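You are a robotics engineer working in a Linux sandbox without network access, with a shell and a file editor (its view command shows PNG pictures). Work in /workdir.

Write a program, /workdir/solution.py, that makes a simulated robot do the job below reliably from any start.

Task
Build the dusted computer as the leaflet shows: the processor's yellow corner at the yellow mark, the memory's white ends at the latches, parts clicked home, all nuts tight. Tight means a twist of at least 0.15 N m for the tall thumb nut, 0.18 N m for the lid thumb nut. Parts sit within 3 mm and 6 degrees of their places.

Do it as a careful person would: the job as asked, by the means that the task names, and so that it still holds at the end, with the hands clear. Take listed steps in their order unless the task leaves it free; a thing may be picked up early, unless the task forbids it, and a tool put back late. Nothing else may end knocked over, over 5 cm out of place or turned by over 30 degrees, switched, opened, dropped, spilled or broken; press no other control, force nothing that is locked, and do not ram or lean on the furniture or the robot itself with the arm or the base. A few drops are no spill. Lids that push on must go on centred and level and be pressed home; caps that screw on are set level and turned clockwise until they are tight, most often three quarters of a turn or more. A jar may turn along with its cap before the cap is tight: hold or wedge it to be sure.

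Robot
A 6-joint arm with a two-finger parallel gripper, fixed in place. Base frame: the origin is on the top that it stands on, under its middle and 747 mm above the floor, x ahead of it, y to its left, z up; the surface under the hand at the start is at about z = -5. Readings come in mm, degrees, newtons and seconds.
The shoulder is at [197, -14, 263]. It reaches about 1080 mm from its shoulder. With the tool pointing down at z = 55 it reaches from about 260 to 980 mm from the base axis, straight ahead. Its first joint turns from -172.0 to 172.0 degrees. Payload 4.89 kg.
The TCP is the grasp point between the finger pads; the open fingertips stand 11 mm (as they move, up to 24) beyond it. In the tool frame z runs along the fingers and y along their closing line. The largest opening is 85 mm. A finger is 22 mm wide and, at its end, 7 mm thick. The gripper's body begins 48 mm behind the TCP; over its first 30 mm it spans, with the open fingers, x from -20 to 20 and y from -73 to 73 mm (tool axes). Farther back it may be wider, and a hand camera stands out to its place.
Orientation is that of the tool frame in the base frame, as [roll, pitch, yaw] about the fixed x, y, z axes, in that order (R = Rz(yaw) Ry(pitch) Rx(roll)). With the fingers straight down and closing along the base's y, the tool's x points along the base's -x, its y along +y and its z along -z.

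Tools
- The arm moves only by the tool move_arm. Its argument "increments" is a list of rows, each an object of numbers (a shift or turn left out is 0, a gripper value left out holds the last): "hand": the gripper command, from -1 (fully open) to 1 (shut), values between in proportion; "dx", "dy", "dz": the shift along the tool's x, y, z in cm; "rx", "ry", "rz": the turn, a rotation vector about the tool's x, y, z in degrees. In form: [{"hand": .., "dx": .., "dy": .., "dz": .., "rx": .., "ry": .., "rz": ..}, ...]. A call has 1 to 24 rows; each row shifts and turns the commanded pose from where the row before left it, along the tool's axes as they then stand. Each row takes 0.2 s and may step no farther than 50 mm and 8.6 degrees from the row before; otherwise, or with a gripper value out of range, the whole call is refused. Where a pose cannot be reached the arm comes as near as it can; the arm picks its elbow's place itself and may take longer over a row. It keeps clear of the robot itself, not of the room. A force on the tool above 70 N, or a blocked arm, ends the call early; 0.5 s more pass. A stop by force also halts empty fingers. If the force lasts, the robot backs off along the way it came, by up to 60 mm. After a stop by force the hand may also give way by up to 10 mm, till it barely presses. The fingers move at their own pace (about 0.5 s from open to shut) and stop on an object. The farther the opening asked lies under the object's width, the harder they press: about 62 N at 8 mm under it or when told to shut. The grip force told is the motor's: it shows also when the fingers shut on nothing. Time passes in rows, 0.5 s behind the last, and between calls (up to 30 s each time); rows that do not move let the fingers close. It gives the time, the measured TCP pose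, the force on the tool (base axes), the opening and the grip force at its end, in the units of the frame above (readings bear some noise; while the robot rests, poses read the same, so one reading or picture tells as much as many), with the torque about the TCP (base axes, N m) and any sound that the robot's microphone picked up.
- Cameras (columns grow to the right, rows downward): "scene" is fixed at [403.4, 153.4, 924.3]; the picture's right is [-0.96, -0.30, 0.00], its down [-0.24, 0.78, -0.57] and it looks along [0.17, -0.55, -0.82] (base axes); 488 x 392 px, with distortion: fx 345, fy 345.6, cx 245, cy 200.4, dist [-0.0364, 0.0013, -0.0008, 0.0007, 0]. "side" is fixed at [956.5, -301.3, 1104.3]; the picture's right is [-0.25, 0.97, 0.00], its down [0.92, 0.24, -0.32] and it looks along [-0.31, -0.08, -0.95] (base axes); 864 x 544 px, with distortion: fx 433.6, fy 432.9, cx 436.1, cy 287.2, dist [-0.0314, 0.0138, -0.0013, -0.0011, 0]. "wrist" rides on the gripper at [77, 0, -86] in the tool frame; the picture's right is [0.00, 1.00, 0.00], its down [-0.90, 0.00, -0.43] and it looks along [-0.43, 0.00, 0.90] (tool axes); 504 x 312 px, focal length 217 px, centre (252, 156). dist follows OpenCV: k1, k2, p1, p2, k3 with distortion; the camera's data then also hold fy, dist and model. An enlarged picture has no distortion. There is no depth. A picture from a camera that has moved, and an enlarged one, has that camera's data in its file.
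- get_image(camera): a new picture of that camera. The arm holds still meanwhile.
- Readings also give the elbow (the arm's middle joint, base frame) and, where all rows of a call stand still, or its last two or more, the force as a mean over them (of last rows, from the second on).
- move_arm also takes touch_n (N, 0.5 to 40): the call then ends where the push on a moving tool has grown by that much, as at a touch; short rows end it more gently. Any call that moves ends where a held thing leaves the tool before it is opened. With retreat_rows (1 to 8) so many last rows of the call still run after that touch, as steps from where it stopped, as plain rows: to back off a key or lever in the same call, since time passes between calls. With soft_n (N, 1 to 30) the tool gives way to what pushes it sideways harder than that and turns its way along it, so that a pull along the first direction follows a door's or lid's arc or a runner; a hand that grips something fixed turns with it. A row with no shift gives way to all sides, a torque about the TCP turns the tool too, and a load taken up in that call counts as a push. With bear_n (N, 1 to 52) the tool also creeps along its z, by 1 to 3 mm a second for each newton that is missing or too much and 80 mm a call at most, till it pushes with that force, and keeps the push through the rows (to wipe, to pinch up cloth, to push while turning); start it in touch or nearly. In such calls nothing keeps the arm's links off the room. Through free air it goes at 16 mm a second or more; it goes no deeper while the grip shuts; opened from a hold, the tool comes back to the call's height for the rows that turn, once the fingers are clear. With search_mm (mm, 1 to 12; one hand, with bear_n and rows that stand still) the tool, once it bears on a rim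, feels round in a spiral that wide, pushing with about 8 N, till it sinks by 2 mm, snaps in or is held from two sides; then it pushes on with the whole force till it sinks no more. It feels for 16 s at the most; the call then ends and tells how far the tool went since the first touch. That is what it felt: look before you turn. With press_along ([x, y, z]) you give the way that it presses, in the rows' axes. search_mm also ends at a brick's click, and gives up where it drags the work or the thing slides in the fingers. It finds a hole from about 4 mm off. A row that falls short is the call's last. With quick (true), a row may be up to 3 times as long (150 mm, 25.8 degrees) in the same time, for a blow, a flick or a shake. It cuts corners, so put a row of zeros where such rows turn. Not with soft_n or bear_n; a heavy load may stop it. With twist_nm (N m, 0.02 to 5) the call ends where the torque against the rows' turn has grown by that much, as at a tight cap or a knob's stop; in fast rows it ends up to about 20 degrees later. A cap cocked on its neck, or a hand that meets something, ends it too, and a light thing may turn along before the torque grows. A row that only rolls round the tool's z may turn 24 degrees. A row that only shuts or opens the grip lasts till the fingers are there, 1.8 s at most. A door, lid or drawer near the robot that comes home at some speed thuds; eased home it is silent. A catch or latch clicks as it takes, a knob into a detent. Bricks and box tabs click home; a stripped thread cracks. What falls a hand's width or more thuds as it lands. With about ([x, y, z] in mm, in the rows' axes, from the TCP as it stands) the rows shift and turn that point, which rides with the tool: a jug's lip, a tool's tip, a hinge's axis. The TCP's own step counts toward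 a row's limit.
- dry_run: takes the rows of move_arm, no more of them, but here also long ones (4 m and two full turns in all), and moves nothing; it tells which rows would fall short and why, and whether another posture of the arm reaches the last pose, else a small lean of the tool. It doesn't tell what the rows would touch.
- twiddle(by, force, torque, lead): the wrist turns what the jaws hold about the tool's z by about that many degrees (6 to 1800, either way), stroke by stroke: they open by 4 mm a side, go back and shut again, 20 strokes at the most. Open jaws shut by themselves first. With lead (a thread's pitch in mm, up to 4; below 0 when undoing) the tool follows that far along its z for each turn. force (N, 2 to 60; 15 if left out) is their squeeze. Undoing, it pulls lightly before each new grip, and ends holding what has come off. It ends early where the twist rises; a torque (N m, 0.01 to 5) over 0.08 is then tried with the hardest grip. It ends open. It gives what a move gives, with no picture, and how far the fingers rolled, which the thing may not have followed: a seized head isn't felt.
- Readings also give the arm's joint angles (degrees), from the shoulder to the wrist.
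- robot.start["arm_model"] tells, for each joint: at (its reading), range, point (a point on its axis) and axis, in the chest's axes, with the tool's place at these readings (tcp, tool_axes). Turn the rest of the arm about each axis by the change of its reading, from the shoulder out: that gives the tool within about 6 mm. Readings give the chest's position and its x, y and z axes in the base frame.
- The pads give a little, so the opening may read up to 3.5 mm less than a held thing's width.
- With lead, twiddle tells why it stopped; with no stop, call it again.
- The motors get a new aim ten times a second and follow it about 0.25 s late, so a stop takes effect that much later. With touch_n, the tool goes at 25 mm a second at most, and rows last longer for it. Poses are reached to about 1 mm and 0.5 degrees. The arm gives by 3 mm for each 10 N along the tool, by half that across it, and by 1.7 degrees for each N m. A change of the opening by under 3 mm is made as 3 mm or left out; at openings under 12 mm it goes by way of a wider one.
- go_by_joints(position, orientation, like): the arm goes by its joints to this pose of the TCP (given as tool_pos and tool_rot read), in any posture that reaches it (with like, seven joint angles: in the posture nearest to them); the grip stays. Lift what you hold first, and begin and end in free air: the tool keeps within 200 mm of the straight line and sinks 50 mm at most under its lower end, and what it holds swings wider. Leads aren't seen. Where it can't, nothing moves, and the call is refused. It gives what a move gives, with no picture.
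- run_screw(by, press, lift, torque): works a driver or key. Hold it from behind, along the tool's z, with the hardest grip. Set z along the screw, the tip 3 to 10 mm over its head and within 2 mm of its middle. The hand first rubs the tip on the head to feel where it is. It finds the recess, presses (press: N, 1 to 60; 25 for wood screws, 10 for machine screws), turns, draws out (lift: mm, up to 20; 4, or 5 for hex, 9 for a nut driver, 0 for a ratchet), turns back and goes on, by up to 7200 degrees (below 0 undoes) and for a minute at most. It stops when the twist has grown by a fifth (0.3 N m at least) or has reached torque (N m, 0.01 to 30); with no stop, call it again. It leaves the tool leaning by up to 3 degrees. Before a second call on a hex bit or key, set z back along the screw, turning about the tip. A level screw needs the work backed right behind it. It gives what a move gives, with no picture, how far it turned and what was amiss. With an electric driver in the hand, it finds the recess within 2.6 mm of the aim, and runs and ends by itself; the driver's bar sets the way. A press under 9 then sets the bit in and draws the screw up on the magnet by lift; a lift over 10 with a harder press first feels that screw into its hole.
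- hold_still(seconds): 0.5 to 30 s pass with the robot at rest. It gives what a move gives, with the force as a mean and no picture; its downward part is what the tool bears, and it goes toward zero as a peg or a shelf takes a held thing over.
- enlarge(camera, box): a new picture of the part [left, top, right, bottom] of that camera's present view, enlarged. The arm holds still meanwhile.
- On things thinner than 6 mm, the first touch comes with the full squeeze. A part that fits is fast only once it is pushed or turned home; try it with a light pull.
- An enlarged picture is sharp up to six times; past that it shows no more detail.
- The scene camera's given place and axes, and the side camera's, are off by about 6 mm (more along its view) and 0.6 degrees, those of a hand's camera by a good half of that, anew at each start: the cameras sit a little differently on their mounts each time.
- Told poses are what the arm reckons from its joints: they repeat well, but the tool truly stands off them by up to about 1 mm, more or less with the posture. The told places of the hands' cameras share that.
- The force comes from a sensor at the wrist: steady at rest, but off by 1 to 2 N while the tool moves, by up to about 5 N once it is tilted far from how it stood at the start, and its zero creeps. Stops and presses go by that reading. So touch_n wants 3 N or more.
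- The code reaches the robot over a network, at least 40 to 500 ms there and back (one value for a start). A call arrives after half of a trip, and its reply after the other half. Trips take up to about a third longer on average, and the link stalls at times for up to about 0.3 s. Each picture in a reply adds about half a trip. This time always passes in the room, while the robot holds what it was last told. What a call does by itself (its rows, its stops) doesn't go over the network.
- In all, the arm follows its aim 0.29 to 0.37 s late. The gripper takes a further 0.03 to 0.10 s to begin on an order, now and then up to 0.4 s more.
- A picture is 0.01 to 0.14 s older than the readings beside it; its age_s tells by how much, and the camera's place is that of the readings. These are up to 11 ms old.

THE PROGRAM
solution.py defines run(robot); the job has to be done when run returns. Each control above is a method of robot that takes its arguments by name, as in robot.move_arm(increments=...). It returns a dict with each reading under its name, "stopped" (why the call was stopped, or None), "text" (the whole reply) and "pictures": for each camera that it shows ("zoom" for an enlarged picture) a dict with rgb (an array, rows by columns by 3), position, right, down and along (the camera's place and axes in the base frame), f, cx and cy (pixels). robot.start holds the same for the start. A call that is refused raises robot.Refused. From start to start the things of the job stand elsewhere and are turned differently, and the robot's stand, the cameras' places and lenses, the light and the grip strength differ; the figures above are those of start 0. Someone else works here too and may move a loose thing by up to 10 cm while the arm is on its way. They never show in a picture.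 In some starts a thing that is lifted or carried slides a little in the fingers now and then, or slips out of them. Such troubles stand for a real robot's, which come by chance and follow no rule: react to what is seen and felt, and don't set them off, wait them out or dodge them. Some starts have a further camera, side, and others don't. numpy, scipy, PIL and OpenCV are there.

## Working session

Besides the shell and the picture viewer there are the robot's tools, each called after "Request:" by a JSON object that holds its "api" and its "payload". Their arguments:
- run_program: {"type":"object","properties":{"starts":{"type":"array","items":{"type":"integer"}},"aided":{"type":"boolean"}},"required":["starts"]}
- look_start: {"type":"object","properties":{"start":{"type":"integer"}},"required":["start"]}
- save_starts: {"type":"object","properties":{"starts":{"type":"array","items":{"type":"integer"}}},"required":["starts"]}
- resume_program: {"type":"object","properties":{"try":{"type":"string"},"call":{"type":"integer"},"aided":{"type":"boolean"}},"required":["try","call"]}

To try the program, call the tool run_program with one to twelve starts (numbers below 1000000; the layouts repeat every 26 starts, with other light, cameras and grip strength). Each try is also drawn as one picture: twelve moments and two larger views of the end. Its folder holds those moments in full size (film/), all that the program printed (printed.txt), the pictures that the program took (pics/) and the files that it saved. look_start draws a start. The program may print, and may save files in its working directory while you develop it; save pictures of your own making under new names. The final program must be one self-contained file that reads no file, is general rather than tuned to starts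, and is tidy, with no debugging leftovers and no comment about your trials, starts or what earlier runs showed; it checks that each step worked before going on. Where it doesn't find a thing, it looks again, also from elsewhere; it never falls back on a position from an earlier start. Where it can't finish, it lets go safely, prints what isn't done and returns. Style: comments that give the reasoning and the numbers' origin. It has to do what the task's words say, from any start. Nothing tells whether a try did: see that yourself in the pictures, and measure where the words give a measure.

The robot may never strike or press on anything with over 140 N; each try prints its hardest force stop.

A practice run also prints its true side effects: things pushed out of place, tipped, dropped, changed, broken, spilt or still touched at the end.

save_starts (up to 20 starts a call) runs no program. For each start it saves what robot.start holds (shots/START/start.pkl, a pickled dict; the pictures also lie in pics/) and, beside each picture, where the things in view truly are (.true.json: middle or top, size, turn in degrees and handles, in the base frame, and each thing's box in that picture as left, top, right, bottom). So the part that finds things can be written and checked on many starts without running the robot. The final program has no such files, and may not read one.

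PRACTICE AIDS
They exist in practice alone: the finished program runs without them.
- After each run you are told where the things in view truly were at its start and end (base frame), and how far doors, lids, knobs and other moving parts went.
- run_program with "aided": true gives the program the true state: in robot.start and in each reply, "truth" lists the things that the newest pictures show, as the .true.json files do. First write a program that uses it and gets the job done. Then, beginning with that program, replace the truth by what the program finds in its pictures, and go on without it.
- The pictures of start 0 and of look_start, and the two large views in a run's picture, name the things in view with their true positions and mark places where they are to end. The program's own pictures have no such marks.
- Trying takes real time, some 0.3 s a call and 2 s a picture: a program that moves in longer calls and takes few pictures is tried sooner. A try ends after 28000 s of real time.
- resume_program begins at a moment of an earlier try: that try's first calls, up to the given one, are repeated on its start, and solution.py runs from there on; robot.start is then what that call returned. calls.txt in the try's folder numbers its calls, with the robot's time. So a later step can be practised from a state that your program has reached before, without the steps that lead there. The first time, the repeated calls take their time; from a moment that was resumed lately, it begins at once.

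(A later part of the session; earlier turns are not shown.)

```bash
cd /workdir && cat src/70_bench.py src/60_arm.py
```

```text
# ------------------------------------------------------------------- bench

TRAVEL_MARGIN = 20  # mm that the arm keeps from everything on its way
UNSEEN_HEIGHT = 40  # of a loose part, which someone may have put anywhere
MOST_BEND = 153  # of the elbow; beyond it the wrist meets the shoulder
LEAST_GAP = 0.3  # between the fingers and what lies beside a part
NO_WAY = (np.inf, None, None)
SPARE_SLOT = shift(90, -35, 3)  # in the holder


def first(entry):
    return entry[0]


def leaning_cost(tool):
    return angle_between(tool[:3, 2], -Z) ** 2 / 60


class Bench:
    """Where things are, and how the arm gets about among them."""

    def __init__(self, arm):
        self.arm = arm
        self.frame = Thing("frame", frame_shape())
        self.holder = Thing("holder", holder_shape())
        self.parts = kit(self.frame, self.holder)
        self.leaflet = Thing("leaflet", leaflet_shape(), bulk=leaflet_bulk())
        self.walls = [(stand_shape(), UPRIGHT)]  # these have their margins built in
        self.height = -5.0  # of the mat, as the task tells it, till it has been measured
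        self.mat = None  # its pose and half its size
        self.held, self.in_hand = None, None
        self.mishaps = []  # tool poses at which a step has failed

    def standing(self, without):
        things = (self.frame, self.holder, self.leaflet, *self.parts)
        return [t for t in things if not t.missing and t is not self.held and t not in without]

    def obstacles(self, *without):
        """The shapes and poses of what is in the arm's way."""
        return [(t.bulk, t.T) for t in self.standing(without)]

    def screens(self, *without):
        """The same for what is in the camera's way, which the lid's pane is not."""
        return [(t.shape if t.shape.solids else t.bulk, t.T) for t in self.standing(without)]

    def load(self, thing):
        """A thing and all that it carries."""
        return [thing, *(t for part in self.parts if part.on is thing for t in self.load(part))]

    def move(self, thing, T):
        """Note a new pose for a thing, and for all that it carries."""
        for part in self.load(thing)[1:]:
            part.T = T @ inv(thing.T) @ part.T
        thing.T, thing.missing = T, False

    def carrier(self, part):
        """The frame or the holder if a part lies on it, else None."""
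        for base in (self.frame, self.holder):
            if (abs(apply(inv(base.T), part.middle)) < base.corners()[-1])[:2].all():
                return base
        return None

    def clearance(self, tool, opening, obstacles, load=None, floor=0):
        """The least gap between the robot, with a load's points (tool frame), and the table or the obstacles."""
        solution = self.arm.kinematics.solve(tool)
        if solution is None or solution[1] < 3 or solution[0][3] > MOST_BEND:
            return -np.inf
        balls = hand_balls(round(opening))
        if load is not None:
            balls = np.vstack([balls, np.c_[load, np.zeros(len(load))]])
        # The links are known less well than the hand, so they count as 10 mm thicker.
        links = [np.c_[np.linspace(a, b, 2 + int(norm(b - a) / 40)), np.full(2 + int(norm(b - a) / 40), radius + 10)]
                 for a, b, radius in solution[2]]
        balls = np.vstack([np.c_[apply(tool, balls[:, :3]), balls[:, 3]], *links])
        if any((wall.distance(apply(inv(T), balls[:, :3])) < balls[:, 3]).any() for wall, T in self.walls):
            return -np.inf
        gaps = balls[:, 2] - self.height - floor
        for shape, T in obstacles:
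            local = apply(inv(T), balls[:, :3])
            if (norm(local) - balls[:, 3]).min() < shape.extent + 2 * TRAVEL_MARGIN:
                gaps = np.minimum(gaps, shape.distance(local))
        return (gaps - balls[:, 3]).min()

    def is_free(self, tool, margin=TRAVEL_MARGIN):
        load = apply(self.in_hand, self.held.shape.points[::3]) if self.held else None
        return self.clearance(tool, self.arm.opening, self.obstacles(), load, UNSEEN_HEIGHT) > margin

    def free_above(self, tool):
        for rise in range(0, 200, 10):
            if self.is_free(shift(z=rise) @ tool, TRAVEL_MARGIN + 5):
                return shift(z=rise) @ tool
        return tool

    def route(self, start, goal):
        """Rows from one free pose to another: straight in the joints, with the arm raised as need be."""
        kinematics = self.arm.kinematics
        ends = [kinematics.solve(T) for T in (start, goal)]
        if None in ends:
            return None
        begin, end = ends[0][0], ends[1][0]
        # The wrist makes up for the shoulder and the elbow, so that the tool keeps its lean.
        raisings = [-np.array([0, shoulder, 0, elbow, shoulder + elbow, 0, 0])
                    for shoulder, elbow in ((0, 0), (8, 0), (0, 14), (16, 0), (26, 0), (0, 30), (40, 0))]
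        for up, down in sorted(itertools.product(raisings, repeat=2), key=lambda pair: -np.sum(pair)):
            rows = []
            for a, b in itertools.pairwise((begin, begin + up, end + down, end)):
                for count in itertools.count(int(abs(b - a).max() / ROW_DEGREES + 0.999)):
                    leg = [kinematics.tool_at(joints) for joints in np.linspace(a, b, count + 1)]
                    if all(np.less(apart(*pair), (ROW_MM, ROW_DEGREES)).all() for pair in itertools.pairwise(leg)):
                        break
                rows += leg[1:]
            if all(self.is_free(T) for T in rows):
                return rows
        return None

    def travel(self, goal):
        """Up into free air, across, and down to a pose."""
        start, end = self.free_above(self.arm.aim), self.free_above(goal)
        rows = self.route(start, end)
        if rows is None:
            raise Trouble("there is no free way for the arm")
        rows = [self.arm.aim, *straight(self.arm.aim, start, 25), *rows]
        if not (self.arm.follow(rows[1:]) and self.arm.follow(straight(end, goal, 10), touch_n=6)):
            reached = np.argmin([sum(apart(self.arm.tool, T)) for T in rows])
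            self.arm.line(rows[max(reached - 1, 0)])
            raise Trouble("the arm was stopped on its way")

    def effort(self, tool, start=None):
        """The largest turn of a joint on the way to a pose."""
        here, there = map(self.arm.kinematics.solve, (self.arm.tool if start is None else start, tool))
        return abs(here[0] - there[0]).max() if here and there else np.inf

    def awkwardness(self, part, tool, opening):
        """What speaks against having the hand at a part with a tool pose: infinite if it cannot get there."""
        obstacles, tightness, strain = self.obstacles(part), 0, 0
        for rise in (2.5, 9, 25, 60):
            gap = self.clearance(shift(z=rise) @ tool, opening, obstacles)
            if gap < LEAST_GAP:
                return np.inf
            joints, spare, _ = self.arm.kinematics.solve(shift(z=rise) @ tool)
            tightness += 1.5 * max(0, min(rise, 8) - gap) ** 1.5 + 50 * (gap < 1.5)
            strain = max(strain, max(0, 20 - spare) + max(0, abs(joints[6]) - 150) / 2)
        mishaps = sum(np.less(apart(tool, mishap), (15, 20)).all() for mishap in self.mishaps)
        return tightness + strain + leaning_cost(tool) + 40 * mishaps

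    def picks(self, part, choice, T, rest=UPRIGHT):
        """Six grips, turned differently, for taking a part from a pose to a rest, as (cost, grip), best first."""
        def least_cost(grip):
            return grip.cost + leaning_cost(T @ grip.T) + leaning_cost(rest @ grip.T)

        picks = []
        for grip in sorted(choice, key=least_cost):
            alike = [pick for pick in picks if apart(grip.coming, pick[1].coming)[1] < 4]
            if least_cost(grip) < min(map(first, alike + picks[5:]), default=np.inf) - 2:
                cost = grip.cost + self.awkwardness(part, T @ grip.coming, grip.opening) + leaning_cost(rest @ grip.T)
                if cost < min(map(first, alike), default=np.inf):
                    picks = sorted([(cost, grip), *(pick for pick in picks if pick not in alike)], key=first)[:6]
        return [(cost - leaning_cost(rest @ grip.T), grip) for cost, grip in picks]

    def ways(self, part, T, picks, seats):
        """All (cost, grip, seat) for taking a part from a pose to one of some seats."""
        ways = [(cost + self.awkwardness(part, seat.pose @ grip.T, grip.opening)
                 + self.effort(seat.pose @ grip.T, T @ grip.coming) / 20, grip, seat)
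                for (cost, grip), seat in itertools.product(picks, seats)]
        return [way for way in ways if way[0] < np.inf]

    def direct_way(self, part, T):
        """The best way to build a part in from a pose, or NO_WAY."""
        if T[2, 2] < 0.8:
            return NO_WAY
        return min(self.ways(part, T, self.picks(part, part.grips, T), part.seats), key=first, default=NO_WAY)

    def inland(self, points):
        """How far each point is inside the mat's rim."""
        T, half = self.mat
        return (half - abs(apply(inv(T), points)[:, :2])).min(1)

    def room(self, part, points):
        """How far each point is from other things and from the mat's rim."""
        gaps = [shape.distance(apply(inv(T), points)) for shape, T in self.obstacles(part) + self.walls]
        return np.min([self.inland(points), *gaps], axis=0)

    def free_spots(self, part, near):
        """Places on the mat in easy reach, roomy ones near a point first."""
        spots = lattice(*[np.arange(-600, 600, 20)] * 2, (0,)) + (*self.frame.T[:2, 3], self.height)
        spots = spots[abs(norm(spots[:, :2] - self.arm.kinematics.root[:2]) - 620) < 280]
        room, chosen = self.room(part, spots), []
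        for k in np.argsort(norm(spots - near) / 15 - np.minimum(room, 75)):
            if room[k] > 25 and len(chosen) < 12 and all(norm(spots[k] - spot) > 50 for spot in chosen):
                chosen.append(spots[k])
        return chosen

    def stands(self, part, rest):
        """The seats in the holder for a part that would not stand in a rest by itself, else none."""
        if part.berth is not None and rest is UPRIGHT:
            return [part.berth, part.berth.turned(180)]
        size = np.ptp(apply(rest, part.shape.points), axis=0)
        if size[:2].min() < 5:
            slot = SPARE_SLOT @ turn(Z, 90 * size.argmin())
            return [Seat(self.holder, slot @ turn(Z, angle) @ rest, 13) for angle in (0, 180)]
        return []

    def ways_down(self, part, T, picks, rest):
        """Ways to put a part down in a rest, roughly the best first."""
        if self.stands(part, rest):
            yield from sorted(self.ways(part, T, picks, self.stands(part, rest)), key=first)
        elif picks:
            spots = self.free_spots(part, T[:3, 3])
            for some in (spots[:2], spots[2:6], spots[6:]):
                poses = [flat(*spot, heading) @ rest for spot in some for heading in range(0, 360, 30)]
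                seats = [Seat(None, P, 0) for P in poses if self.room(part, apply(P, part.shape.points[::9])).min() > 8]
                yield from sorted(self.ways(part, T, picks, seats), key=first)

    def way_round(self, part, T, may_shift=True):
        """The best way to put a part down in a handier rest, or else a handier place, or NO_WAY."""
        for rest in part.rests[:part.rank(T) + may_shift]:
            depth = max((seat.depth for seat in self.stands(part, rest)), default=0)
            picks, tried = self.picks(part, part.fetching_grips(T, rest, depth), T, rest), set()
            for cost, grip, seat in self.ways_down(part, T, picks, rest):
                if seat not in tried and len(tried) < 40:
                    tried.add(seat)
                    if (self.direct_way(part, seat.pose) is not NO_WAY
                            or self.way_round(part, seat.pose, False) is not NO_WAY):
                        return cost, grip, seat
        return NO_WAY
# --------------------------------------------------------------------- arm

class Trouble(Exception):
    """A step did not work."""


class Slip(Trouble):
    """The held thing has left the jaws."""


class Hopeless(Trouble):
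    """Trying again would not help."""


MOST_ROWS, ROW_MM, ROW_DEGREES = 24, 45, 8  # within move_arm's limits
GIVE = np.array([0.15, 0.15, 0.28])  # mm by which the arm yields to each newton, sideways and upward


def straight(start, goal, pace):
    """Poses along a straight line, pace mm apart."""
    distance, angle = apart(start, goal)
    count = int(np.ceil(max(distance / pace, angle / min(ROW_DEGREES, pace / 2)) - 1e-6))
    return [blend(start, goal, (k + 1) / count) for k in range(count)]


class Arm:
    """The robot's controls in terms of poses, and its latest readings."""

    def __init__(self, robot):
        self.robot = robot
        self.kinematics = Kinematics(robot.start)
        self.held_width = 0.0
        self.snapped = False  # stays set from the sound of a part going home till it is cleared
        self.rest()
        self.aim = self.tool  # where the arm is told to be, as far as that is known
        picture = robot.get_image(camera="wrist")["pictures"]["wrist"]
        self.size, self.focal = np.array(picture["rgb"].shape[1::-1]), picture["f"]
        self.told_lens = inv(self.tool) @ camera_pose(picture)
        self.mount = Mount()

    def _note(self, reply):
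        self.reply = reply
        self.tool = pose(Rotation.from_euler("xyz", reply["tool_rot"], degrees=True).as_matrix(), reply["tool_pos"])
        self.opening, self.force = reply["grip_width"], np.array(reply["ft_force"])
        self.stopped, self.twist = reply["stopped"], reply["ft_torque"][2]
        self.snapped |= any(line.startswith("heard") and ("snap" in line or "click" in line)
                            for line in reply["text"].splitlines())

    def call(self, control, **arguments):
        try:
            self._note(getattr(self.robot, control)(**arguments))
        except self.robot.Refused as refusal:
            raise Trouble(f"a move was refused ({refusal})") from None
        DEV.call(self, control, arguments)
        if self.opening < self.held_width - 3:  # a nut is 2 mm narrower across its flats
            self.held_width, self.aim = 0.0, self.tool
            raise Slip("it slipped out of the fingers")

    def rest(self):
        self.call("hold_still", seconds=0.5)

    @property
    def lens(self):
        """The hand camera's true pose in the tool frame."""
        return self.told_lens @ self.mount.error

    def follow(self, poses, **options):
        """Run through poses, one row each; False if the move was stopped or fell short."""
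        for first in range(0, len(poses), MOST_ROWS):
            leg = [self.aim, *poses[first:first + MOST_ROWS]]
            steps = [to_twist(inv(a) @ b) * (0.1, 0.1, 0.1, 1, 1, 1) for a, b in itertools.pairwise(leg)]
            rows = [dict(zip(("dx", "dy", "dz", "rx", "ry", "rz"), step.tolist())) for step in steps]
            self.call("move_arm", increments=rows, **options)
            miss = apart(leg[-1], self.tool)[0]
            if self.stopped or miss > 8:
                self.aim = self.tool
                return False
            # A small miss is mostly chance; making up for all of it would only add to the next one.
            self.aim = blend(leg[-1], self.tool, 0.35 if miss < 1.5 else 1)
        return True

    def line(self, goal, pace=20, **options):
        """Go straight to a pose by pace mm a row."""
        return self.follow(straight(self.aim, goal, pace), **options)

    def rise(self, height, pace=20, **options):
        return self.line(shift(z=height) @ self.aim, pace, **options)

    def settle(self, goal, distance=0.35, angle=0.3):
        """Come down on a pose afresh till the miss is small: the arm ignores steps under a millimetre."""
        for _ in range(8):
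            miss = goal[:3, 3] - self.tool[:3, 3]
            askew = apart(self.tool, goal)[1] > angle
            if norm(miss * (1, 1, 0.5)) < distance and not askew:
                return
            self.follow([shift(z=2) @ goal @ turn(Z, 1.2 * askew), goal, goal])

    def bear(self, force, **options):
        """Push straight down with a force for a while, yielding to the side load that the arm's bending makes."""
        step = self.tool[:3, :3].T @ (GIVE * self.force * (0.1, 0.1, 0))
        rows = [dict(zip(("dx", "dy", "dz"), step.tolist()))] * (not options) + [{"dz": 0.0}] * 4
        self.call("move_arm", increments=rows, bear_n=force, press_along=(-self.tool[2, :3]).tolist(), **options)
        self.aim = self.tool

    def ease(self):
        """Take the push off, or the bent arm would spring on when the jaws open."""
        for _ in range(4):
            if norm(self.force) > 4.5:
                self.line(shift(*GIVE * self.force) @ self.aim, 3)
                self.aim = self.tool

    def roll(self, step, count, **options):
        """Turn the tool about its own axis, clockwise as seen from above."""
        self.call("move_arm", increments=[{"rz": float(step)}] * count, **options)
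        self.aim = self.tool

    def jaws(self, opening):
        self.held_width = 0.0
        if abs(opening - self.opening) > 1:
            self.call("move_arm", increments=[{"hand": float(np.clip(1 - 2 * opening / OPEN, -1, 1))}])

    def grip(self, width):
        """Shut the jaws on something of a width; if they find something else, open them again and give False."""
        opening = self.opening
        self.jaws(0)
        if -3.5 < self.opening - width < 1.5:
            self.held_width = self.opening
        else:
            self.jaws(opening)
        return self.held_width > 0

    def picture(self, zoom=1, corner=(0, 0), tiles=(1, 1)):
        """A view from the hand's camera, put together from enlarged tiles that begin at a corner."""
        whole = picture = self.robot.get_image(camera="wrist")["pictures"]["wrist"]
        if zoom > 1:
            width, height = self.size
            rgb = np.zeros((tiles[1] * height, tiles[0] * width, 3), np.uint8)
            for i, j in np.ndindex(*tiles):
                box = np.r_[corner, corner] + np.array([i, j, i + 1, j + 1]) * np.r_[self.size, self.size] // zoom
                tile = self.robot.enlarge(camera="wrist", box=box.tolist())["pictures"]["zoom"]
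                # Each tile has its own exposure; the whole picture tells how to even that out.
                gain = whole["rgb"][box[1]:box[3], box[0]:box[2]].mean() / max(tile["rgb"].mean(), 1)
                rgb[j * height:, i * width:][:height, :width] = np.clip(gain * tile["rgb"] + 0.5, 0, 255)
                if i == j == 0:
                    picture = dict(tile, rgb=rgb)
        # The arm still creeps when a move reports, so the picture tells its pose better.
        self.tool = camera_pose(picture) @ inv(self.told_lens)
        return View(picture, self.mount, [(hand_shape(self.opening), self.tool)])

    def close_up(self, points, most_tiles=4):
        """The most enlarged view that shows the points in so many tiles."""
        local = apply(inv(self.tool @ self.lens), points)
        pixels = np.clip(self.size / 2 + self.focal * local[:, :2] / np.maximum(local[:, 2:], 1), 0, self.size)
        for zoom in (6, 4, 3, 2, 1):
            tile = self.size // zoom
            tiles = np.clip(np.ceil(np.ptp(pixels, axis=0) / tile), 1, zoom).astype(int)
            if tiles.prod() <= most_tiles:
                corner = np.clip((pixels.min(0) + pixels.max(0) - tiles * tile) / 2, 0, self.size - tiles * tile)
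                return self.picture(zoom, corner.astype(int), tiles)

    def panorama(self):
        return self.picture(3, tiles=(3, 3))
```

Request:
{"api": "run_program", "payload": {"starts": [34,50,1,37,46,52], "aided": true}}

```text
start 34: the program ran to its end; ended at 1566 s after 992 calls; force stops 0; side effects: none; picture: runs/028_start34/film.png
truly, at the start (base frame, mm): computer frame middle [261.0, 362.0, 42.0], turned 101.0 degrees; processor middle [187.0, 795.0, 18.0], turned 85.0 degrees; heat sink middle [458.0, 277.0, 6.0], turned 95.0 degrees; window lid middle [392.0, 40.0, 4.0], turned -111.0 degrees; tall thumb nut middle [443.0, 477.0, 1.0], turned -10.0 degrees; tall thumb nut middle [408.0, 587.0, 1.0], turned 27.0 degrees; cooling fan middle [474.0, 402.0, -3.0], turned 127.0 degrees; memory stick middle [212.0, 599.0, 10.0], turned 85.0 degrees; memory stick middle [215.0, 639.0, 10.0], turned 85.0 degrees; network card middle [222.0, 734.0, 18.0], turned -5.0 degrees; power module middle [121.0, 790.0, -4.0], turned 140.0 degrees; solid state drive middle [219.0, 683.0, 28.0], turned 85.0 degrees; lid thumb nut middle [370.0, 732.0, -2.0], turned -177.0 degrees; lid thumb nut middle [370.0, 790.0, -2.0], turned -55.0 degrees; leaflet middle [-17.0, 450.0, 123.0], turned 95.0 degrees; parts holder middle [220.0, 703.0, 3.0], turned 85.0 degrees
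truly, at the end (base frame, mm): computer frame middle [260.0, 361.0, 42.0], turned 100.0 degrees; processor middle [250.0, 319.0, 14.0], turned 100.0 degrees; heat sink middle [249.0, 318.0, 31.0], turned 100.0 degrees; window lid middle [260.0, 360.0, 94.0], turned -80.0 degrees; tall thumb nut middle [206.0, 311.0, 37.0], turned 143.0 degrees; tall thumb nut middle [293.0, 326.0, 38.0], turned 2.0 degrees; cooling fan middle [249.0, 318.0, 47.0], turned 100.0 degrees; memory stick middle [245.0, 377.0, 25.0], turned 100.0 degrees; memory stick middle [240.0, 402.0, 25.0], turned 100.0 degrees; network card middle [339.0, 314.0, 33.0], turned 100.0 degrees; power module middle [330.0, 396.0, 26.0], turned -80.0 degrees; solid state drive middle [243.0, 454.0, 38.0], turned 100.0 degrees; lid thumb nut middle [370.0, 259.0, 92.0], turned 138.0 degrees; lid thumb nut middle [150.0, 463.0, 92.0], turned -88.0 degrees
The computer is built.

start 50: the program ran to its end; ended at 618 s after 784 calls; force stops 0; side effects: none; picture: runs/028_start50/film.png
truly, at the start (base frame, mm): computer frame middle [358.0, -487.0, 50.0], turned -168.0 degrees; processor middle [287.0, -74.0, 25.0], turned 89.0 degrees; heat sink middle [554.0, -780.0, 13.0], turned -21.0 degrees; window lid middle [336.0, -877.0, 12.0], turned 25.0 degrees; tall thumb nut middle [497.0, -318.0, 9.0], turned 146.0 degrees; tall thumb nut middle [465.0, -242.0, 9.0], turned -29.0 degrees; cooling fan middle [516.0, -645.0, 5.0], turned 10.0 degrees; memory stick middle [324.0, -269.0, 18.0], turned 89.0 degrees; memory stick middle [324.0, -229.0, 18.0], turned 89.0 degrees; network card middle [326.0, -134.0, 26.0], turned -1.0 degrees; power module middle [531.0,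 -262.0, 3.0], turned 20.0 degrees; solid state drive middle [325.0, -185.0, 36.0], turned 89.0 degrees; lid thumb nut middle [500.0, -65.0, 5.0], turned 105.0 degrees; lid thumb nut middle [521.0, -129.0, 5.0], turned -148.0 degrees; parts holder middle [325.0, -165.0, 10.0], turned 89.0 degrees
truly, at the end (base frame, mm): computer frame middle [358.0, -487.0, 50.0], turned -168.0 degrees; processor middle [287.0, -74.0, 25.0], turned 89.0 degrees; heat sink middle [554.0, -780.0, 13.0], turned -21.0 degrees; window lid middle [336.0, -877.0, 12.0], turned 25.0 degrees; tall thumb nut middle [497.0, -318.0, 9.0], turned 146.0 degrees; tall thumb nut middle [465.0, -242.0, 9.0], turned -29.0 degrees; cooling fan middle [516.0, -645.0, 5.0], turned 10.0 degrees; memory stick middle [324.0, -269.0, 18.0], turned 89.0 degrees; memory stick middle [324.0, -229.0, 18.0], turned 89.0 degrees; network card middle [326.0, -134.0, 26.0], turned -1.0 degrees; power module middle [531.0, -262.0, 3.0], turned 20.0 degrees; solid state drive middle [325.0, -185.0, 36.0], turned 89.0 degrees; lid thumb nut middle [500.0, -65.0, 5.0], turned 105.0 degrees; lid thumb nut middle [521.0, -129.0, 5.0], turned -148.0 degrees; parts holder middle [325.0, -165.0, 10.0], turned 89.0 degrees
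Trouble with the processor: the hand cannot get at it.
Trouble with the processor: the hand cannot get at it.
Trouble with the processor: the hand cannot get at it.
Trouble with the processor: the hand cannot get at it.
Trouble with the processor: the hand cannot get at it.
Trouble with the processor: the hand cannot get at it.
Trouble with the processor: the hand cannot get at it.
Trouble with the processor: the hand cannot get at it.
Trouble with the processor: the hand cannot get at it.
Trouble with the processor: the hand cannot get at it.
Trouble with the processor: the hand cannot get at it.
Trouble with the processor: the hand cannot get at it.
Stopped, because the processor could not be built in. Not done: processor, heat sink, tall nut, tall nut, fan, memory stick, memory stick, network card, power module, drive, lid, lid nut, lid nut.

start 1: the program ran to its end; ended at 1729 s after 1453 calls; force stops 0; side effects: none; picture: runs/028_start1/film.png
truly, at the start (base frame, mm): computer frame middle [760.0, -185.0, 42.0], turned 177.0 degrees; processor middle [391.0, -305.0, 18.0], turned -175.0 degrees; heat sink middle [1056.0, 8.0, 6.0], turned 89.0 degrees; window lid middle [1083.0, -194.0, 4.0], turned 111.0 degrees; tall thumb nut middle [564.0, -37.0, 1.0], turned 131.0 degrees; tall thumb nut middle [570.0, -128.0, 1.0], turned 151.0 degrees; cooling fan middle [877.0, -11.0, -3.0], turned -80.0 degrees; memory stick middle [581.0, -248.0, 10.0], turned -175.0 degrees; memory stick middle [541.0, -252.0, 10.0], turned -175.0 degrees; network card middle [446.0, -260.0, 18.0], turned 95.0 degrees; power module middle [427.0, -64.0, -4.0], turned -100.0 degrees; solid state drive middle [497.0, -256.0, 28.0], turned -175.0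 degrees; lid thumb nut middle [508.0, -14.0, -2.0], turned -172.0 degrees; lid thumb nut middle [433.0, -141.0, -2.0], turned 132.0 degrees; parts holder middle [477.0, -257.0, 3.0], turned -175.0 degrees
truly, at the end (base frame, mm): computer frame middle [759.0, -185.0, 42.0], turned 177.0 degrees; processor middle [799.0, -205.0, 14.0], turned 177.0 degrees; heat sink middle [799.0, -205.0, 31.0], turned 176.0 degrees; window lid middle [1097.0, -273.0, 4.0], turned 113.0 degrees; tall thumb nut middle [801.0, -162.0, 38.0], turned 146.0 degrees; tall thumb nut middle [796.0, -249.0, 37.0], turned 145.0 degrees; cooling fan middle [799.0, -205.0, 47.0], turned -94.0 degrees; memory stick middle [741.0, -196.0, 25.0], turned 177.0 degrees; memory stick middle [715.0, -195.0, 25.0], turned 177.0 degrees; network card middle [823.0, -119.0, 34.0], turned 177.0 degrees; power module middle [742.0, -109.0, 26.0], turned -3.0 degrees; solid state drive middle [666.0, -180.0, 38.0], turned 177.0 degrees; lid thumb nut middle [508.0, -14.0, -2.0], turned -172.0 degrees; lid thumb nut middle [433.0, -141.0, -2.0], turned 132.0 degrees; leaflet middle [766.0, -522.0, 123.0], turned 177.0 degrees
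Trouble with the tall nut: it slipped out of the fingers.
Trouble with the lid: the lid was not where it should be.
Trouble with the lid: the hand cannot get at it.
Trouble with the lid: the hand cannot get at it.
Trouble with the lid: the hand cannot get at it.
Trouble with the lid: the hand cannot get at it.
Trouble with the lid: the hand cannot get at it.
Trouble with the lid: the hand cannot get at it.
Trouble with the lid: the hand cannot get at it.
Trouble with the lid: the hand cannot get at it.
Trouble with the lid: the hand cannot get at it.
Trouble with the lid: the hand cannot get at it.
Trouble with the lid: the hand cannot get at it.
Stopped, because the lid could not be built in. Not done: lid, lid nut, lid nut.

start 37: the program ran to its end; ended at 1001 s after 1031 calls; force stops 0; side effects: none; picture: runs/028_start37/film.png
truly, at the start (base frame, mm): computer frame middle [605.0, -449.0, 51.0], turned -138.0 degrees; processor middle [281.0, -221.0, 26.0], turned 128.0 degrees; heat sink middle [915.0, -510.0, 14.0], turned -126.0 degrees; window lid middle [815.0, -717.0, 13.0], turned 137.0 degrees; tall thumb nut middle [598.0, -223.0, 9.0], turned -73.0 degrees; tall thumb nut middle [541.0, -145.0, 9.0], turned -2.0 degrees; cooling fan middle [671.0, -257.0, 6.0], turned -137.0 degrees; memory stick middle [433.0, -349.0, 19.0], turned 128.0 degrees; memory stick middle [408.0, -317.0, 19.0], turned 128.0 degrees; network card middle [349.0, -243.0, 27.0], turned 38.0 degrees; power module middle [427.0, 36.0, 4.0], turned -169.0 degrees; solid state drive middle [381.0, -283.0, 37.0], turned 128.0 degrees; lid thumb nut middle [475.0, -112.0, 6.0], turned 100.0 degrees; lid thumb nut middle [450.0, -55.0, 6.0],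 turned -92.0 degrees; parts holder middle [369.0, -267.0, 11.0], turned 128.0 degrees
truly, at the end (base frame, mm): computer frame middle [602.0, -445.0, 51.0], turned -136.0 degrees; processor middle [697.0, -452.0, 17.0], turned -165.0 degrees; heat sink middle [915.0, -510.0, 14.0], turned -126.0 degrees; window lid middle [815.0, -717.0, 13.0], turned 137.0 degrees; tall thumb nut middle [598.0, -223.0, 9.0], turned -73.0 degrees; tall thumb nut middle [541.0, -145.0, 9.0], turned -2.0 degrees; cooling fan middle [671.0, -257.0, 6.0], turned -137.0 degrees; memory stick middle [433.0, -349.0, 19.0], turned 128.0 degrees; memory stick middle [408.0, -317.0, 19.0], turned 128.0 degrees; network card middle [349.0, -243.0, 27.0], turned 38.0 degrees; power module middle [427.0, 36.0, 4.0], turned -169.0 degrees; solid state drive middle [381.0, -283.0, 37.0], turned 128.0 degrees; lid thumb nut middle [475.0, -112.0, 6.0], turned 100.0 degrees; lid thumb nut middle [450.0, -55.0, 6.0], turned -92.0 degrees; leaflet middle [462.0, -708.0, 131.0], turned 140.0 degrees; parts holder middle [369.0, -267.0, 11.0], turned 128.0 degrees
Trouble with the processor: it does not go into its place.
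Trouble with the processor: it does not go into its place.
Trouble with the processor: it slipped out of the fingers.
Trouble with the processor: it caught on something as it was lifted.
Trouble with the processor: the processor was not where it should be.
Trouble with the processor: there is less room beside it than there seemed to be.
Trouble with the processor: there is less room beside it than there seemed to be.
Trouble with the processor: there is less room beside it than there seemed to be.
Trouble with the processor: there is less room beside it than there seemed to be.
Trouble with the processor: there is less room beside it than there seemed to be.
Trouble with the processor: there is less room beside it than there seemed to be.
Trouble with the processor: there is less room beside it than there seemed to be.
Stopped, because the processor could not be built in. Not done: processor, heat sink, tall nut, tall nut, fan, memory stick, memory stick, network card, power module, drive, lid, lid nut, lid nut.

start 46: the program ran to its end; ended at 1236 s after 1016 calls; force stops 0; side effects: none; picture: runs/028_start46/film.png
truly, at the start (base frame, mm): computer frame middle [722.0, -75.0, 47.0], turned 93.0 degrees; processor middle [317.0, -226.0, 22.0], turned -177.0 degrees; heat sink middle [901.0, 102.0, 10.0], turned 102.0 degrees; window lid middle [1016.0, -86.0, 9.0], turned -17.0 degrees; tall thumb nut middle [565.0, 24.0, 6.0], turned -109.0 degrees; tall thumb nut middle [526.0, -45.0, 6.0], turned 94.0 degrees; cooling fan middle [753.0, 110.0, 2.0], turned 107.0 degrees; memory stick middle [508.0, -175.0, 15.0], turned -177.0 degrees; memory stick middle [468.0, -177.0, 15.0], turned -177.0 degrees; network card middle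 [373.0, -183.0, 23.0], turned 93.0 degrees; power module middle [452.0, -12.0, 1.0], turned -127.0 degrees; solid state drive middle [424.0, -180.0, 33.0], turned -177.0 degrees; lid thumb nut middle [515.0, 119.0, 1.0], turned 157.0 degrees; lid thumb nut middle [512.0, 15.0, 3.0], turned -74.0 degrees; leaflet middle [688.0, -393.0, 128.0], turned -169.0 degrees; parts holder middle [404.0, -181.0, 8.0], turned -177.0 degrees
truly, at the end (base frame, mm): computer frame middle [721.0, -76.0, 47.0], turned 93.0 degrees; processor middle [705.0, -117.0, 18.0], turned 93.0 degrees; heat sink middle [705.0, -117.0, 36.0], turned 93.0 degrees; window lid middle [721.0, -75.0, 99.0], turned -87.0 degrees; tall thumb nut middle [661.0, -119.0, 42.0], turned 25.0 degrees; tall thumb nut middle [749.0, -114.0, 42.0], turned 172.0 degrees; cooling fan middle [705.0, -117.0, 52.0], turned 93.0 degrees; memory stick middle [708.0, -58.0, 30.0], turned 93.0 degrees; memory stick middle [707.0, -32.0, 30.0], turned 93.0 degrees; network card middle [794.0, -132.0, 38.0], turned 93.0 degrees; power module middle [795.0, -50.0, 31.0], turned 94.0 degrees; solid state drive middle [716.0, 18.0, 42.0], turned -87.0 degrees; lid thumb nut middle [817.0, -191.0, 97.0], turned 45.0 degrees; lid thumb nut middle [625.0, 39.0, 97.0], turned -109.0 degrees; leaflet middle [688.0, -393.0, 128.0], turned -169.0 degrees
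Trouble with the power module: there is less room beside it than there seemed to be.
The computer is built.

start 52: the program ran to its end; ended at 1649 s after 1156 calls; force stops 0; side effects: none; picture: runs/028_start52/film.png
truly, at the start (base frame, mm): computer frame middle [602.0, -449.0, 47.0], turned 127.0 degrees; processor middle [290.0, -174.0, 22.0], turned 133.0 degrees; heat sink middle [782.0, -345.0, 10.0], turned -52.0 degrees; window lid middle [843.0, -692.0, 9.0], turned 127.0 degrees; tall thumb nut middle [547.0, -182.0, 6.0], turned -175.0 degrees; tall thumb nut middle [598.0, -137.0, 6.0], turned 117.0 degrees; cooling fan middle [913.0, -514.0, 2.0], turned -162.0 degrees; memory stick middle [451.0, -289.0, 15.0], turned 133.0 degrees; memory stick middle [424.0, -259.0, 15.0], turned 133.0 degrees; network card middle [359.0, -190.0, 23.0], turned 43.0 degrees; power module middle [522.0, -114.0, 1.0], turned 109.0 degrees; solid state drive middle [394.0, -227.0, 33.0], turned 133.0 degrees; lid thumb nut middle [500.0, -36.0, 3.0], turned 118.0 degrees; lid thumb nut middle [450.0, -83.0, 3.0], turned -10.0 degrees; leaflet middle [374.0, -582.0, 128.0], turned 138.0 degrees; parts holder middle [380.0, -213.0, 8.0], turned 133.0 degrees
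truly, at the end (base frame, mm): computer frame middle [602.0, -448.0, 47.0], turned 127.0 degrees; processor middle [611.0, -491.0, 18.0], turned 127.0 degrees; heat sink middle [611.0, -490.0, 36.0], turned -53.0 degrees; window lid middle [602.0, -447.0, 99.0], turned 127.0 degrees; tall thumb nut middle [576.0, -517.0, 42.0], turned 33.0 degrees; tall thumb nut middle [646.0, -464.0, 42.0], turned 162.0 degrees; cooling fan middle [611.0, -490.0, 52.0], turned 127.0 degrees; memory stick middle [581.0, -440.0, 30.0], turned 127.0 degrees; memory stick middle [566.0, -420.0, 30.0], turned 127.0 degrees; network card middle [694.0, -453.0, 38.0], turned 127.0 degrees; power module middle [648.0, -385.0, 31.0], turned 127.0 degrees; solid state drive middle [545.0, -373.0, 42.0], turned 127.0 degrees; lid thumb nut middle [457.0, -406.0, 96.0], turned 22.0 degrees; lid thumb nut middle [746.0, -489.0, 96.0], turned -132.0 degrees; leaflet middle [374.0, -582.0, 128.0], turned 138.0 degrees
Trouble with the lid nut: a move was refused (row 1 steps farther than a row can; nothing moved).
The computer is built.
```

```bash
cd /workdir && cat src/55_kit.py; cat tools/tr; cat tools/build.py
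```

```text
# ------------------------------------------------------------------- grips

OPEN = 85  # the jaws' widest opening
HALF_PAD = 11  # half the width of a finger
MOST_LEAN = 72  # of the tool; beyond it the wrist comes too near the table


class Grip:
    """A way to hold a part. T is the tool's pose in the part's frame.

    The jaws come with spare mm of room. If they come askew, they turn the part straight as they shut.
    """

    def __init__(self, fingertips, width, spare=12, cost=0, askew=0):
        self.T = fingertips @ shift(z=-fingertip(width))
        self.coming = turn(Z, askew) @ self.T
        self.width, self.opening, self.cost = width, min(width + spare + abs(askew), OPEN), cost + 5 * abs(askew)


def top_grips(width, point, headings, leans=(0,), depth=0, floor=1.8, **more):
    """Grips on an upright part: the fingertips reach depth beyond a point, but stay above floor.

    A heading is the camera's side, and a lean tips the fingers that way.
    """
    grips = []
    for heading, lean in itertools.product(headings, leans):
        tips = turn(Z, heading) @ shift(*point) @ turn(X, 180) @ turn(Y, lean) @ shift(z=depth)
        tips[2, 3] = max(tips[2, 3], floor + HALF_PAD * abs(tips[2, 0]))
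        grips.append(Grip(tips, width, **more))
    return grips


ACROSS_X, ACROSS_Y, ALL_ROUND = (90, 270), (0, 180), range(0, 360, 20)
# Beyond 926 mm from its first joint, and close to it, the arm only gets there with the tool leaning.
FORWARD = (0, *range(10, 71, 5))
LEANS = (*FORWARD, *range(-10, -51, -5))


class Pinch:
    """Two opposite faces of a part. They are those across the y of a box with a pose T and a size."""

    def __init__(self, T, size):
        self.T, self.size = T, np.array(size, float)

    def grips(self, shape, grounds, askews):
        """Grips that keep the fingers above some grounds.

        A ground is a row that, times a point of the part, gives the point's height above that ground.
        """
        grounds, width = np.array(grounds) @ self.T, self.size[1]
        face = self.size * lattice(np.arange(-0.475, 0.5, 0.05), (0,), np.arange(-0.475, 0.5, 0.05))
        whole = self.size[0] * self.size[2]
        for tool in (turn(Y, angle) for angle in range(0, 360, 5)):
            side, way = tool[:3, 0], tool[:3, 2]
            if max(angle_between(way, -ground[:3]) for ground in grounds) > MOST_LEAN:
                continue
            tips = self.size * lattice(np.linspace(-0.5, 0.5, 7), (0,), np.linspace(-0.5, 0.5, 7))
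            for *up, offset in grounds:
                lowest = tips @ up + offset - HALF_PAD * abs(side @ up) - (width / 2 + 7) * abs(up[1])
                tips += np.outer(np.maximum(-lowest, 0), (up[0], 0, up[2])) / (1 - up[1] ** 2)
            offsets = face - tips[:, None]
            area = whole * ((abs(offsets @ side) < HALF_PAD) & (abs(offsets @ way + 15) < 15)).mean(1)
            # A grip is the better the more the pads cover, up to 150 square mm, and the nearer it is to the middle.
            costs = 30 * np.maximum(1 - area / min(150, 0.7 * whole), 0) + norm(tips - 4 * way) / 4
            costs[area < 6] = np.inf
            while costs.min() < 40 and (costs < np.inf).sum() > len(costs) / 8:
                tip, cost = tips[costs.argmin()], costs.min()
                costs[norm(tips - tip) < max(8, self.size[::2].max() / 4)] = np.inf
                for flip in (0, 180):
                    grips = [Grip(self.T @ shift(*tip) @ tool @ turn(Z, flip), width, 11, cost, askew)
                             for askew in askews]
                    balls = hand_balls(width)
                    if (shape.distance(apply(grips[0].T, balls[:, :3])) > balls[:, 3] - 0.6).all():
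                        yield from grips


def box_pinches(middle, size, axes):
    orders = [np.roll([0, 1, 2], 1 - "xyz".index(axis)) for axis in axes]
    return [Pinch(pose(np.eye(3)[:, order], middle), np.array(size)[order]) for order in orders]


def round_pinches(width, foot, top):
    return [Pinch(flat(0, 0, (foot + top) / 2, heading), (0.4 * width, width, top - foot))
            for heading in range(0, 180, 30)]


# --------------------------------------------------------------------- kit

# How far a thing may be from where it is thought to be: along and about its x, y and z.
ON_THE_MAT = (4, 4, 1.5, 0.03, 0.03, 5)  # or beside it, 2 mm lower
AS_FOUND, AS_PUT_DOWN = (1.5, 1.5, 0.5, 1, 1, 1.5), (2, 2, 0.5, 3, 3, 3)
ON_THE_PEDESTAL = (3, 3, 0.3, 0.03, 0.03, 4)
LEANING_IN_X, LEANING_IN_Y = (0.4, 1.5, 0.1, 0.02, 3, 0.5), (1.5, 0.4, 0.1, 3, 0.02, 0.5)  # in the holder's slots
ANY_TURN = 1  # the period of a round thing
UPRIGHT = np.eye(4)


class Thing:
    """Something on the table; T is the pose in which it was last seen.

    period is the turn about its z after which it is the same. It can rest upright or with one of its
    own directions ups upward; rests are the poses that it then has on a level plane.
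    """

    def __init__(self, name, shape, period=360, ups=(), usual=0, bulk=None):
        self.name, self.shape, self.period, self.bulk = name, shape, period, bulk or shape
        self.rests = [UPRIGHT]
        for up in ups:
            tipped = turn(X, 180) if up[2] == -1 else turn(unit(np.cross(up, Z)), angle_between(up, Z))
            middle = apply(tipped, self.corners().mean(0))
            self.rests.append(shift(*-middle[:2], -apply(tipped, shape.points)[:, 2].min()) @ tipped)
        self.usual = self.rests[usual]
        self.T, self.missing, self.doubt = None, True, ON_THE_MAT
        self.on = None  # the thing that carries it

    def corners(self, margin=0.0):
        """The corners of a box round it, in its own frame."""
        return lattice(*zip(self.shape.points.min(0) - margin, self.shape.points.max(0) + margin))

    def rank(self, T):
        """The number of the rest that is nearest to a pose."""
        return int(np.argmax([rest[2, :3] @ T[2, :3] for rest in self.rests]))

    @property
    def rest(self):
        return self.rests[self.rank(self.T)]

    @property
    def lies_level(self):
        return angle_between(self.rest[2, :3], self.T[2, :3]) < (2.5 if self.doubt is AS_FOUND else 5)

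    @property
    def lie(self):
        """Its pose without the slight tilt that a fit, or the play in a slot, gives it."""
        return level(self.T @ inv(self.rest)) @ self.rest if self.lies_level else self.T

    @property
    def middle(self):
        return apply(self.T, self.corners().mean(0))


class Seat:
    """Where a part goes: T is its pose in a base. It begins to go in at depth above that, and
    meets resistance at catch above it at the most."""

    def __init__(self, base, T, depth, catch=0.0):
        self.base, self.T, self.depth, self.catch = base, T, depth, catch

    def turned(self, angle):
        return Seat(self.base, self.T @ turn(Z, angle), self.depth, self.catch)

    @property
    def pose(self):
        return self.T if self.base is None else self.base.T @ self.T


class Part(Thing):
    """A thing to build in, which it is by one of its grips.

    If it lies so that none of these can be had, it is taken by one of its pinches and put down in a better
    place or rest. berth is its seat in the holder, and play how exactly it sits there. pitch is a nut's.
    """

    def __init__(self, name, shape, seat, grips, pinches, berth=None, play=None, snaps=False, pitch=0, **more):
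        super().__init__(name, shape, **more)
        self.seat, self.grips, self.pinches = seat, grips, pinches
        self.berth, self.play, self.snaps, self.pitch = berth, play, snaps, pitch
        self.built = False

    @property
    def seats(self):
        """Its seat in each turn in which it fits."""
        return [self.seat.turned(angle) for angle in range(0, 360, max(self.period, 30))]

    def seat_reached(self):
        """The seat that it is in, or only has to be pressed or turned into; else None."""
        for seat in self.seats:
            miss = to_twist(inv(seat.pose) @ self.T)
            if (norm(miss[:2]) < 2 and miss[2] < seat.catch + 2 and norm(miss[3:5]) < 6
                    and abs(miss[5]) < (16 if self.period == ANY_TURN else 5)):
                return seat
        return None

    def fetching_grips(self, T, rest, depth):
        """Grips for taking it from a pose and putting it down in a rest, depth deep in a slot."""
        heights = apply(T, self.shape.points)[:, 2]
        floor = min(1.8, 0.15 * np.ptp(heights))
        grounds = [T[2] - (0, 0, 0, heights.min() + floor), rest[2] - (0, 0, 0, depth + floor)]
        askews = (0, -7, 7, -14, 14, -21, 21) if T[2, 2] > 0.99 and self.period != ANY_TURN else (0,)
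        return [grip for pinch in self.pinches for grip in pinch.grips(self.shape, grounds, askews)]


def kit(frame, holder):
    """The parts in the order of the leaflet. Their rests are listed from the handiest to the least handy."""
    def in_frame(x, y, z, depth, catch=0.0):
        return Seat(frame, shift(x, y, z), depth, catch)

    def in_holder(x, heading=0):
        return Seat(holder, flat(x, 0, 3, heading), 13)

    sides = (X, -X, Y, -Y, -Z)
    # The gaps between the socket's guides are no wider than a finger, but a leaning finger's corner fits in.
    processor = Part("processor", processor_shape(), in_frame(-40, 18, 21, 3),
                     top_grips(37.5, (5.3, 0, 0), ACROSS_X + ACROSS_Y, (13,), floor=-0.8, spare=10),
                     box_pinches((0, 0, 0.9), (37.5, 37.5, 1.8), "xy"),
                     Seat(holder, shift(90, 40, 25), 0), ON_THE_PEDESTAL, ups=sides)
    sink = Part("heat sink", sink_shape(), in_frame(-40, 18, 25.6, 17),
                top_grips(51.8, (0, 0, 17), ACROSS_X, FORWARD, depth=6),
                box_pinches((0, 0, 14), (51.8, 52, 20), "xy"), period=180, ups=(X, -X, -Z))
    tall_nuts = [Part("tall nut", tall_nut_shape(), in_frame(-40, y, 28.5, 14.1, 4.5),
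                      top_grips(24.9, (0, 0, 27.5), ALL_ROUND), round_pinches(24.9, 26, 37) + round_pinches(14, 0, 14),
                      pitch=0.7, period=ANY_TURN, ups=((0.978, 0, 0.208), -Z), usual=1)  # on the rims of head and foot
                 for y in (-26, 62)]
    fan = Part("fan", fan_shape(), Seat(sink, shift(z=24.1), 5, 5),
               top_grips(49.9, (0, 0, 7), ACROSS_X + ACROSS_Y, FORWARD, depth=4),
               box_pinches((0, 0, 7), (49.9, 49.9, 13.8), "xy"), snaps=True, period=90, ups=sides)
    sticks = [Part("memory stick", memory_shape(), in_frame(x, 12, 18, 11, 7.5),
                   top_grips(7.1, (0, 0, 20), ACROSS_X, spare=7),
                   box_pinches((0, 0, 22), (7.1, 133, 24), "x") + box_pinches((0, 0, 17), (4, 120, 34), "z"),
                   in_holder(berth), LEANING_IN_X, snaps=True, ups=(Y, -Y, X, -X, -Z))
              for x, berth in ((18, -104), (44, -64))]
    card = Part("network card", card_shape(), in_frame(-60, -70, 18, 6.5, 7.5), top_grips(4.9, (0, 0, 32), ACROSS_Y),
                box_pinches((0, 0, 29), (69.5, 4.9, 42), "xy") + box_pinches((0, 0, 25), (25, 3, 49.7), "z"),
                in_holder(30, -90), LEANING_IN_Y, snaps=True, ups=sides)
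    power = Part("power module", power_shape(), in_frame(22, -75, 18, 9, 9.5),
                 top_grips(48, (0, 0, 21), ACROSS_X, spare=8),
                 box_pinches((0, 0, 24), (48, 10, 24), "xy") + box_pinches((0, 0, 18), (48, 8.4, 35.9), "z"),
                 snaps=True, period=180, ups=(Y, -Y, X, -X, -Z), usual=1)
    drive = Part("drive", drive_shape(), in_frame(94, 0, 12, 20, 2), top_grips(7, (0, 0, 50), ACROSS_X),
                 box_pinches((0, 0, 35), (7, 99.8, 69.9), "xz"),
                 in_holder(-20), LEANING_IN_X, snaps=True, period=180, ups=(Y, -Y, X, -X, -Z))
    handle = dict(point=(0, 0, 18), leans=LEANS, floor=6.5)
    lid = Part("lid", lid_shape(), in_frame(0, 0, 90, 14),
               [grip for askew in (0, -6, 6)
                for grip in top_grips(16, headings=ACROSS_Y, depth=8, spare=16, cost=15 * abs(askew), askew=askew, **handle)]
               + top_grips(79, headings=ACROSS_X, cost=60, **handle),
               box_pinches((0, 0, 17), (79, 16, 21), "xy"), period=180, bulk=lid_bulk())
    lid_nuts = [Part("lid nut", lid_nut_shape(), in_frame(120 * side, 90 * side, 94, 10, 3.3),
                     top_grips(28, (0, 0, 4.5), ALL_ROUND), round_pinches(28, 4.2, 15),
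                     pitch=1.0, period=ANY_TURN, ups=(X, -Z)) for side in (1, -1)]
    return [processor, sink, *tall_nuts, fan, *sticks, card, power, drive, lid, *lid_nuts]
#!/bin/bash
# tr run line before after
sed -n "$(($2-$3)),$(($2+$4))p" /workdir/runs/$1/log.txt | awk '/refit/{k=$1 $2 $3 $4; if(k==last && !ENVIRON["ALL"]) next; last=k} /^  File|^    |=====/{next} {print}' | sed 's/the force on the tool changed by as much as was asked; the commanded pose now lies on the row.s line, as far along as the tool got/TOUCH/; s/\(\.[0-9]\)0\b/\1/g; s/-0\.0\b/0/g; s/\b0\.0\b/0/g; s/  \. move_/m/; s/stopped in row/row/' | cut -c1-${W:-210}
"build.py [final] [state.pkl] [extra.py]"
import sys,glob,re,base64,zlib
s='\n\n\n'.join(open(f).read().strip('\n') for f in sorted(glob.glob('/workdir/src/*.py')))+'\n'
if 'final' in sys.argv:
    s=s.replace('DEV.restore(self) or ','')
    s=''.join(l for l in s.splitlines(True) if not l.lstrip().startswith('DEV.'))
    assert 'DEV' not in s
else:
    st=[a for a in sys.argv if a.endswith('.pkl')]
    for a in sys.argv[1:]:
        if a.endswith('.py'): s+='\n'+open(a).read()
    s+='\nSTATE=%r\n'%(base64.b64encode(zlib.compress(open(st[0],'rb').read())) if st else None)+open('/workdir/tools/devtail.py').read()
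compile(s,'solution.py','exec');open('/workdir/solution.py','w').write(s);print(len(s.splitlines()),'lines')
```

```bash
cd /workdir && grep -n -E "find|calib|hints" runs/028_start50/log.txt | cut -c1-220 | head -40; grep -n TROUBLE runs/028*/log.txt | cut -c1-200 | grep -v "cannot get"
```

```text
3:6 hints [[0.57 [381.16 -499.59]] [0.07 [472.80 -497.22]] [0.84 [364.99 -481.99]]]
5:17 find frame <358.4 -487.7 -4.9|-0.0 -0.0 -167.8> sup 0.76 1803 merit 0.67 err [0.40 -0.70 -2.86]
25:206 find holder <324.8 -167.3 -1.3|0.0 -0.0 89.1> sup 0.67 687 merit 0.63 err [-0.17 -2.27 1.24]
26:206 find leaflet <261.8 -906.8 -1.3|0.0 -0.0 -154.7> sup 0.75 124 merit 0.65 err [202.82 1.20 0.22]
34:246 calib frame <357.6 -487.3 -2.1|0.1 0.0 -167.4> sup 0.91 12531 merit 0.00 err [-0.47 -0.26 -0.09] 7 [-0.84 -1.90 0.01 -0.07 0.10 -0.34]
35:246 find holder <322.7 -166.3 -2.1|-0.0 0.0 89.5> sup 0.74 307 merit 0.45 err [-2.31 -1.30 0.41]
36:246 find leaflet <650.2 -594.0 -2.1|-0.0 -0.0 -86.2> sup 0.73 113 merit 0.57 err [591.24 314.03 -0.59]
37:246 find heat sink <555.8 -779.3 -2.1|0.0 0.0 159.3> sup 0.75 577 merit 0.75 err [1.78 0.67 -0.08]
38:246 find tall nut <477.9 -249.2 4.8|-0.0 -78.0 -28.0> sup 0.93 182 merit 0.88 err [-3.10 1.26 -0.39]
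39:246 find tall nut <480.1 -306.5 4.8|-0.0 -78.0 146.6> sup 0.89 212 merit 0.86 err [-1.78 1.55 -0.39]
40:246 find fan <516.4 -642.2 -2.1|0.0 0.0 10.0> sup 0.83 481 merit 0.80 err [0.39 2.78 -0.09]
41:246 find power module <522.2 -243.7 2.9|90.0 0.0 20.7> sup 0.91 353 merit 0.77 err [-2.47 1.48 -0.09]
42:246 find lid <336.7 -876.1 -2.1|-0.0 -0.0 25.6> sup 0.97 609 merit 0.81 err [0.72 0.91 -0.07]
43:246 find lid nut <517.8 -126.8 -2.1|-0.0 0.0 0.0> sup 0.97 173 merit 0.97 err [-3.19 2.25 0.41]
44:246 find lid nut <496.6 -64.7 -2.1|-0.0 0.0 0.0> sup 1.00 173 merit 1.00 err [-3.36 0.25 0.41]
runs/028_start1/log.txt:227:483 TROUBLE tall nut it slipped out of the fingers
runs/028_start1/log.txt:719:1007 TROUBLE lid the lid was not where it should be
runs/028_start37/log.txt:205:453 TROUBLE processor it does not go into its place
runs/028_start37/log.txt:342:622 TROUBLE processor it does not go into its place
runs/028_start37/log.txt:348:634 TROUBLE processor it slipped out of the fingers
runs/028_start37/log.txt:397:697 TROUBLE processor it caught on something as it was lifted
runs/028_start37/log.txt:426:741 TROUBLE processor the processor was not where it should be
runs/028_start37/log.txt:450:784 TROUBLE processor there is less room beside it than there seemed to be
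runs/028_start37/log.txt:468:825 TROUBLE processor there is less room beside it than there seemed to be
runs/028_start37/log.txt:486:866 TROUBLE processor there is less room beside it than there seemed to be
runs/028_start37/log.txt:504:907 TROUBLE processor there is less room beside it than there seemed to be
runs/028_start37/log.txt:522:948 TROUBLE processor there is less room beside it than there seemed to be
runs/028_start37/log.txt:540:989 TROUBLE processor there is less room beside it than there seemed to be
runs/028_start37/log.txt:558:1030 TROUBLE processor there is less room beside it than there seemed to be
runs/028_start46/log.txt:573:662 TROUBLE power module there is less room beside it than there seemed to be
runs/028_start52/log.txt:878:1080 TROUBLE lid nut a move was refused (row 1 steps farther than a row can; nothing moved)
```

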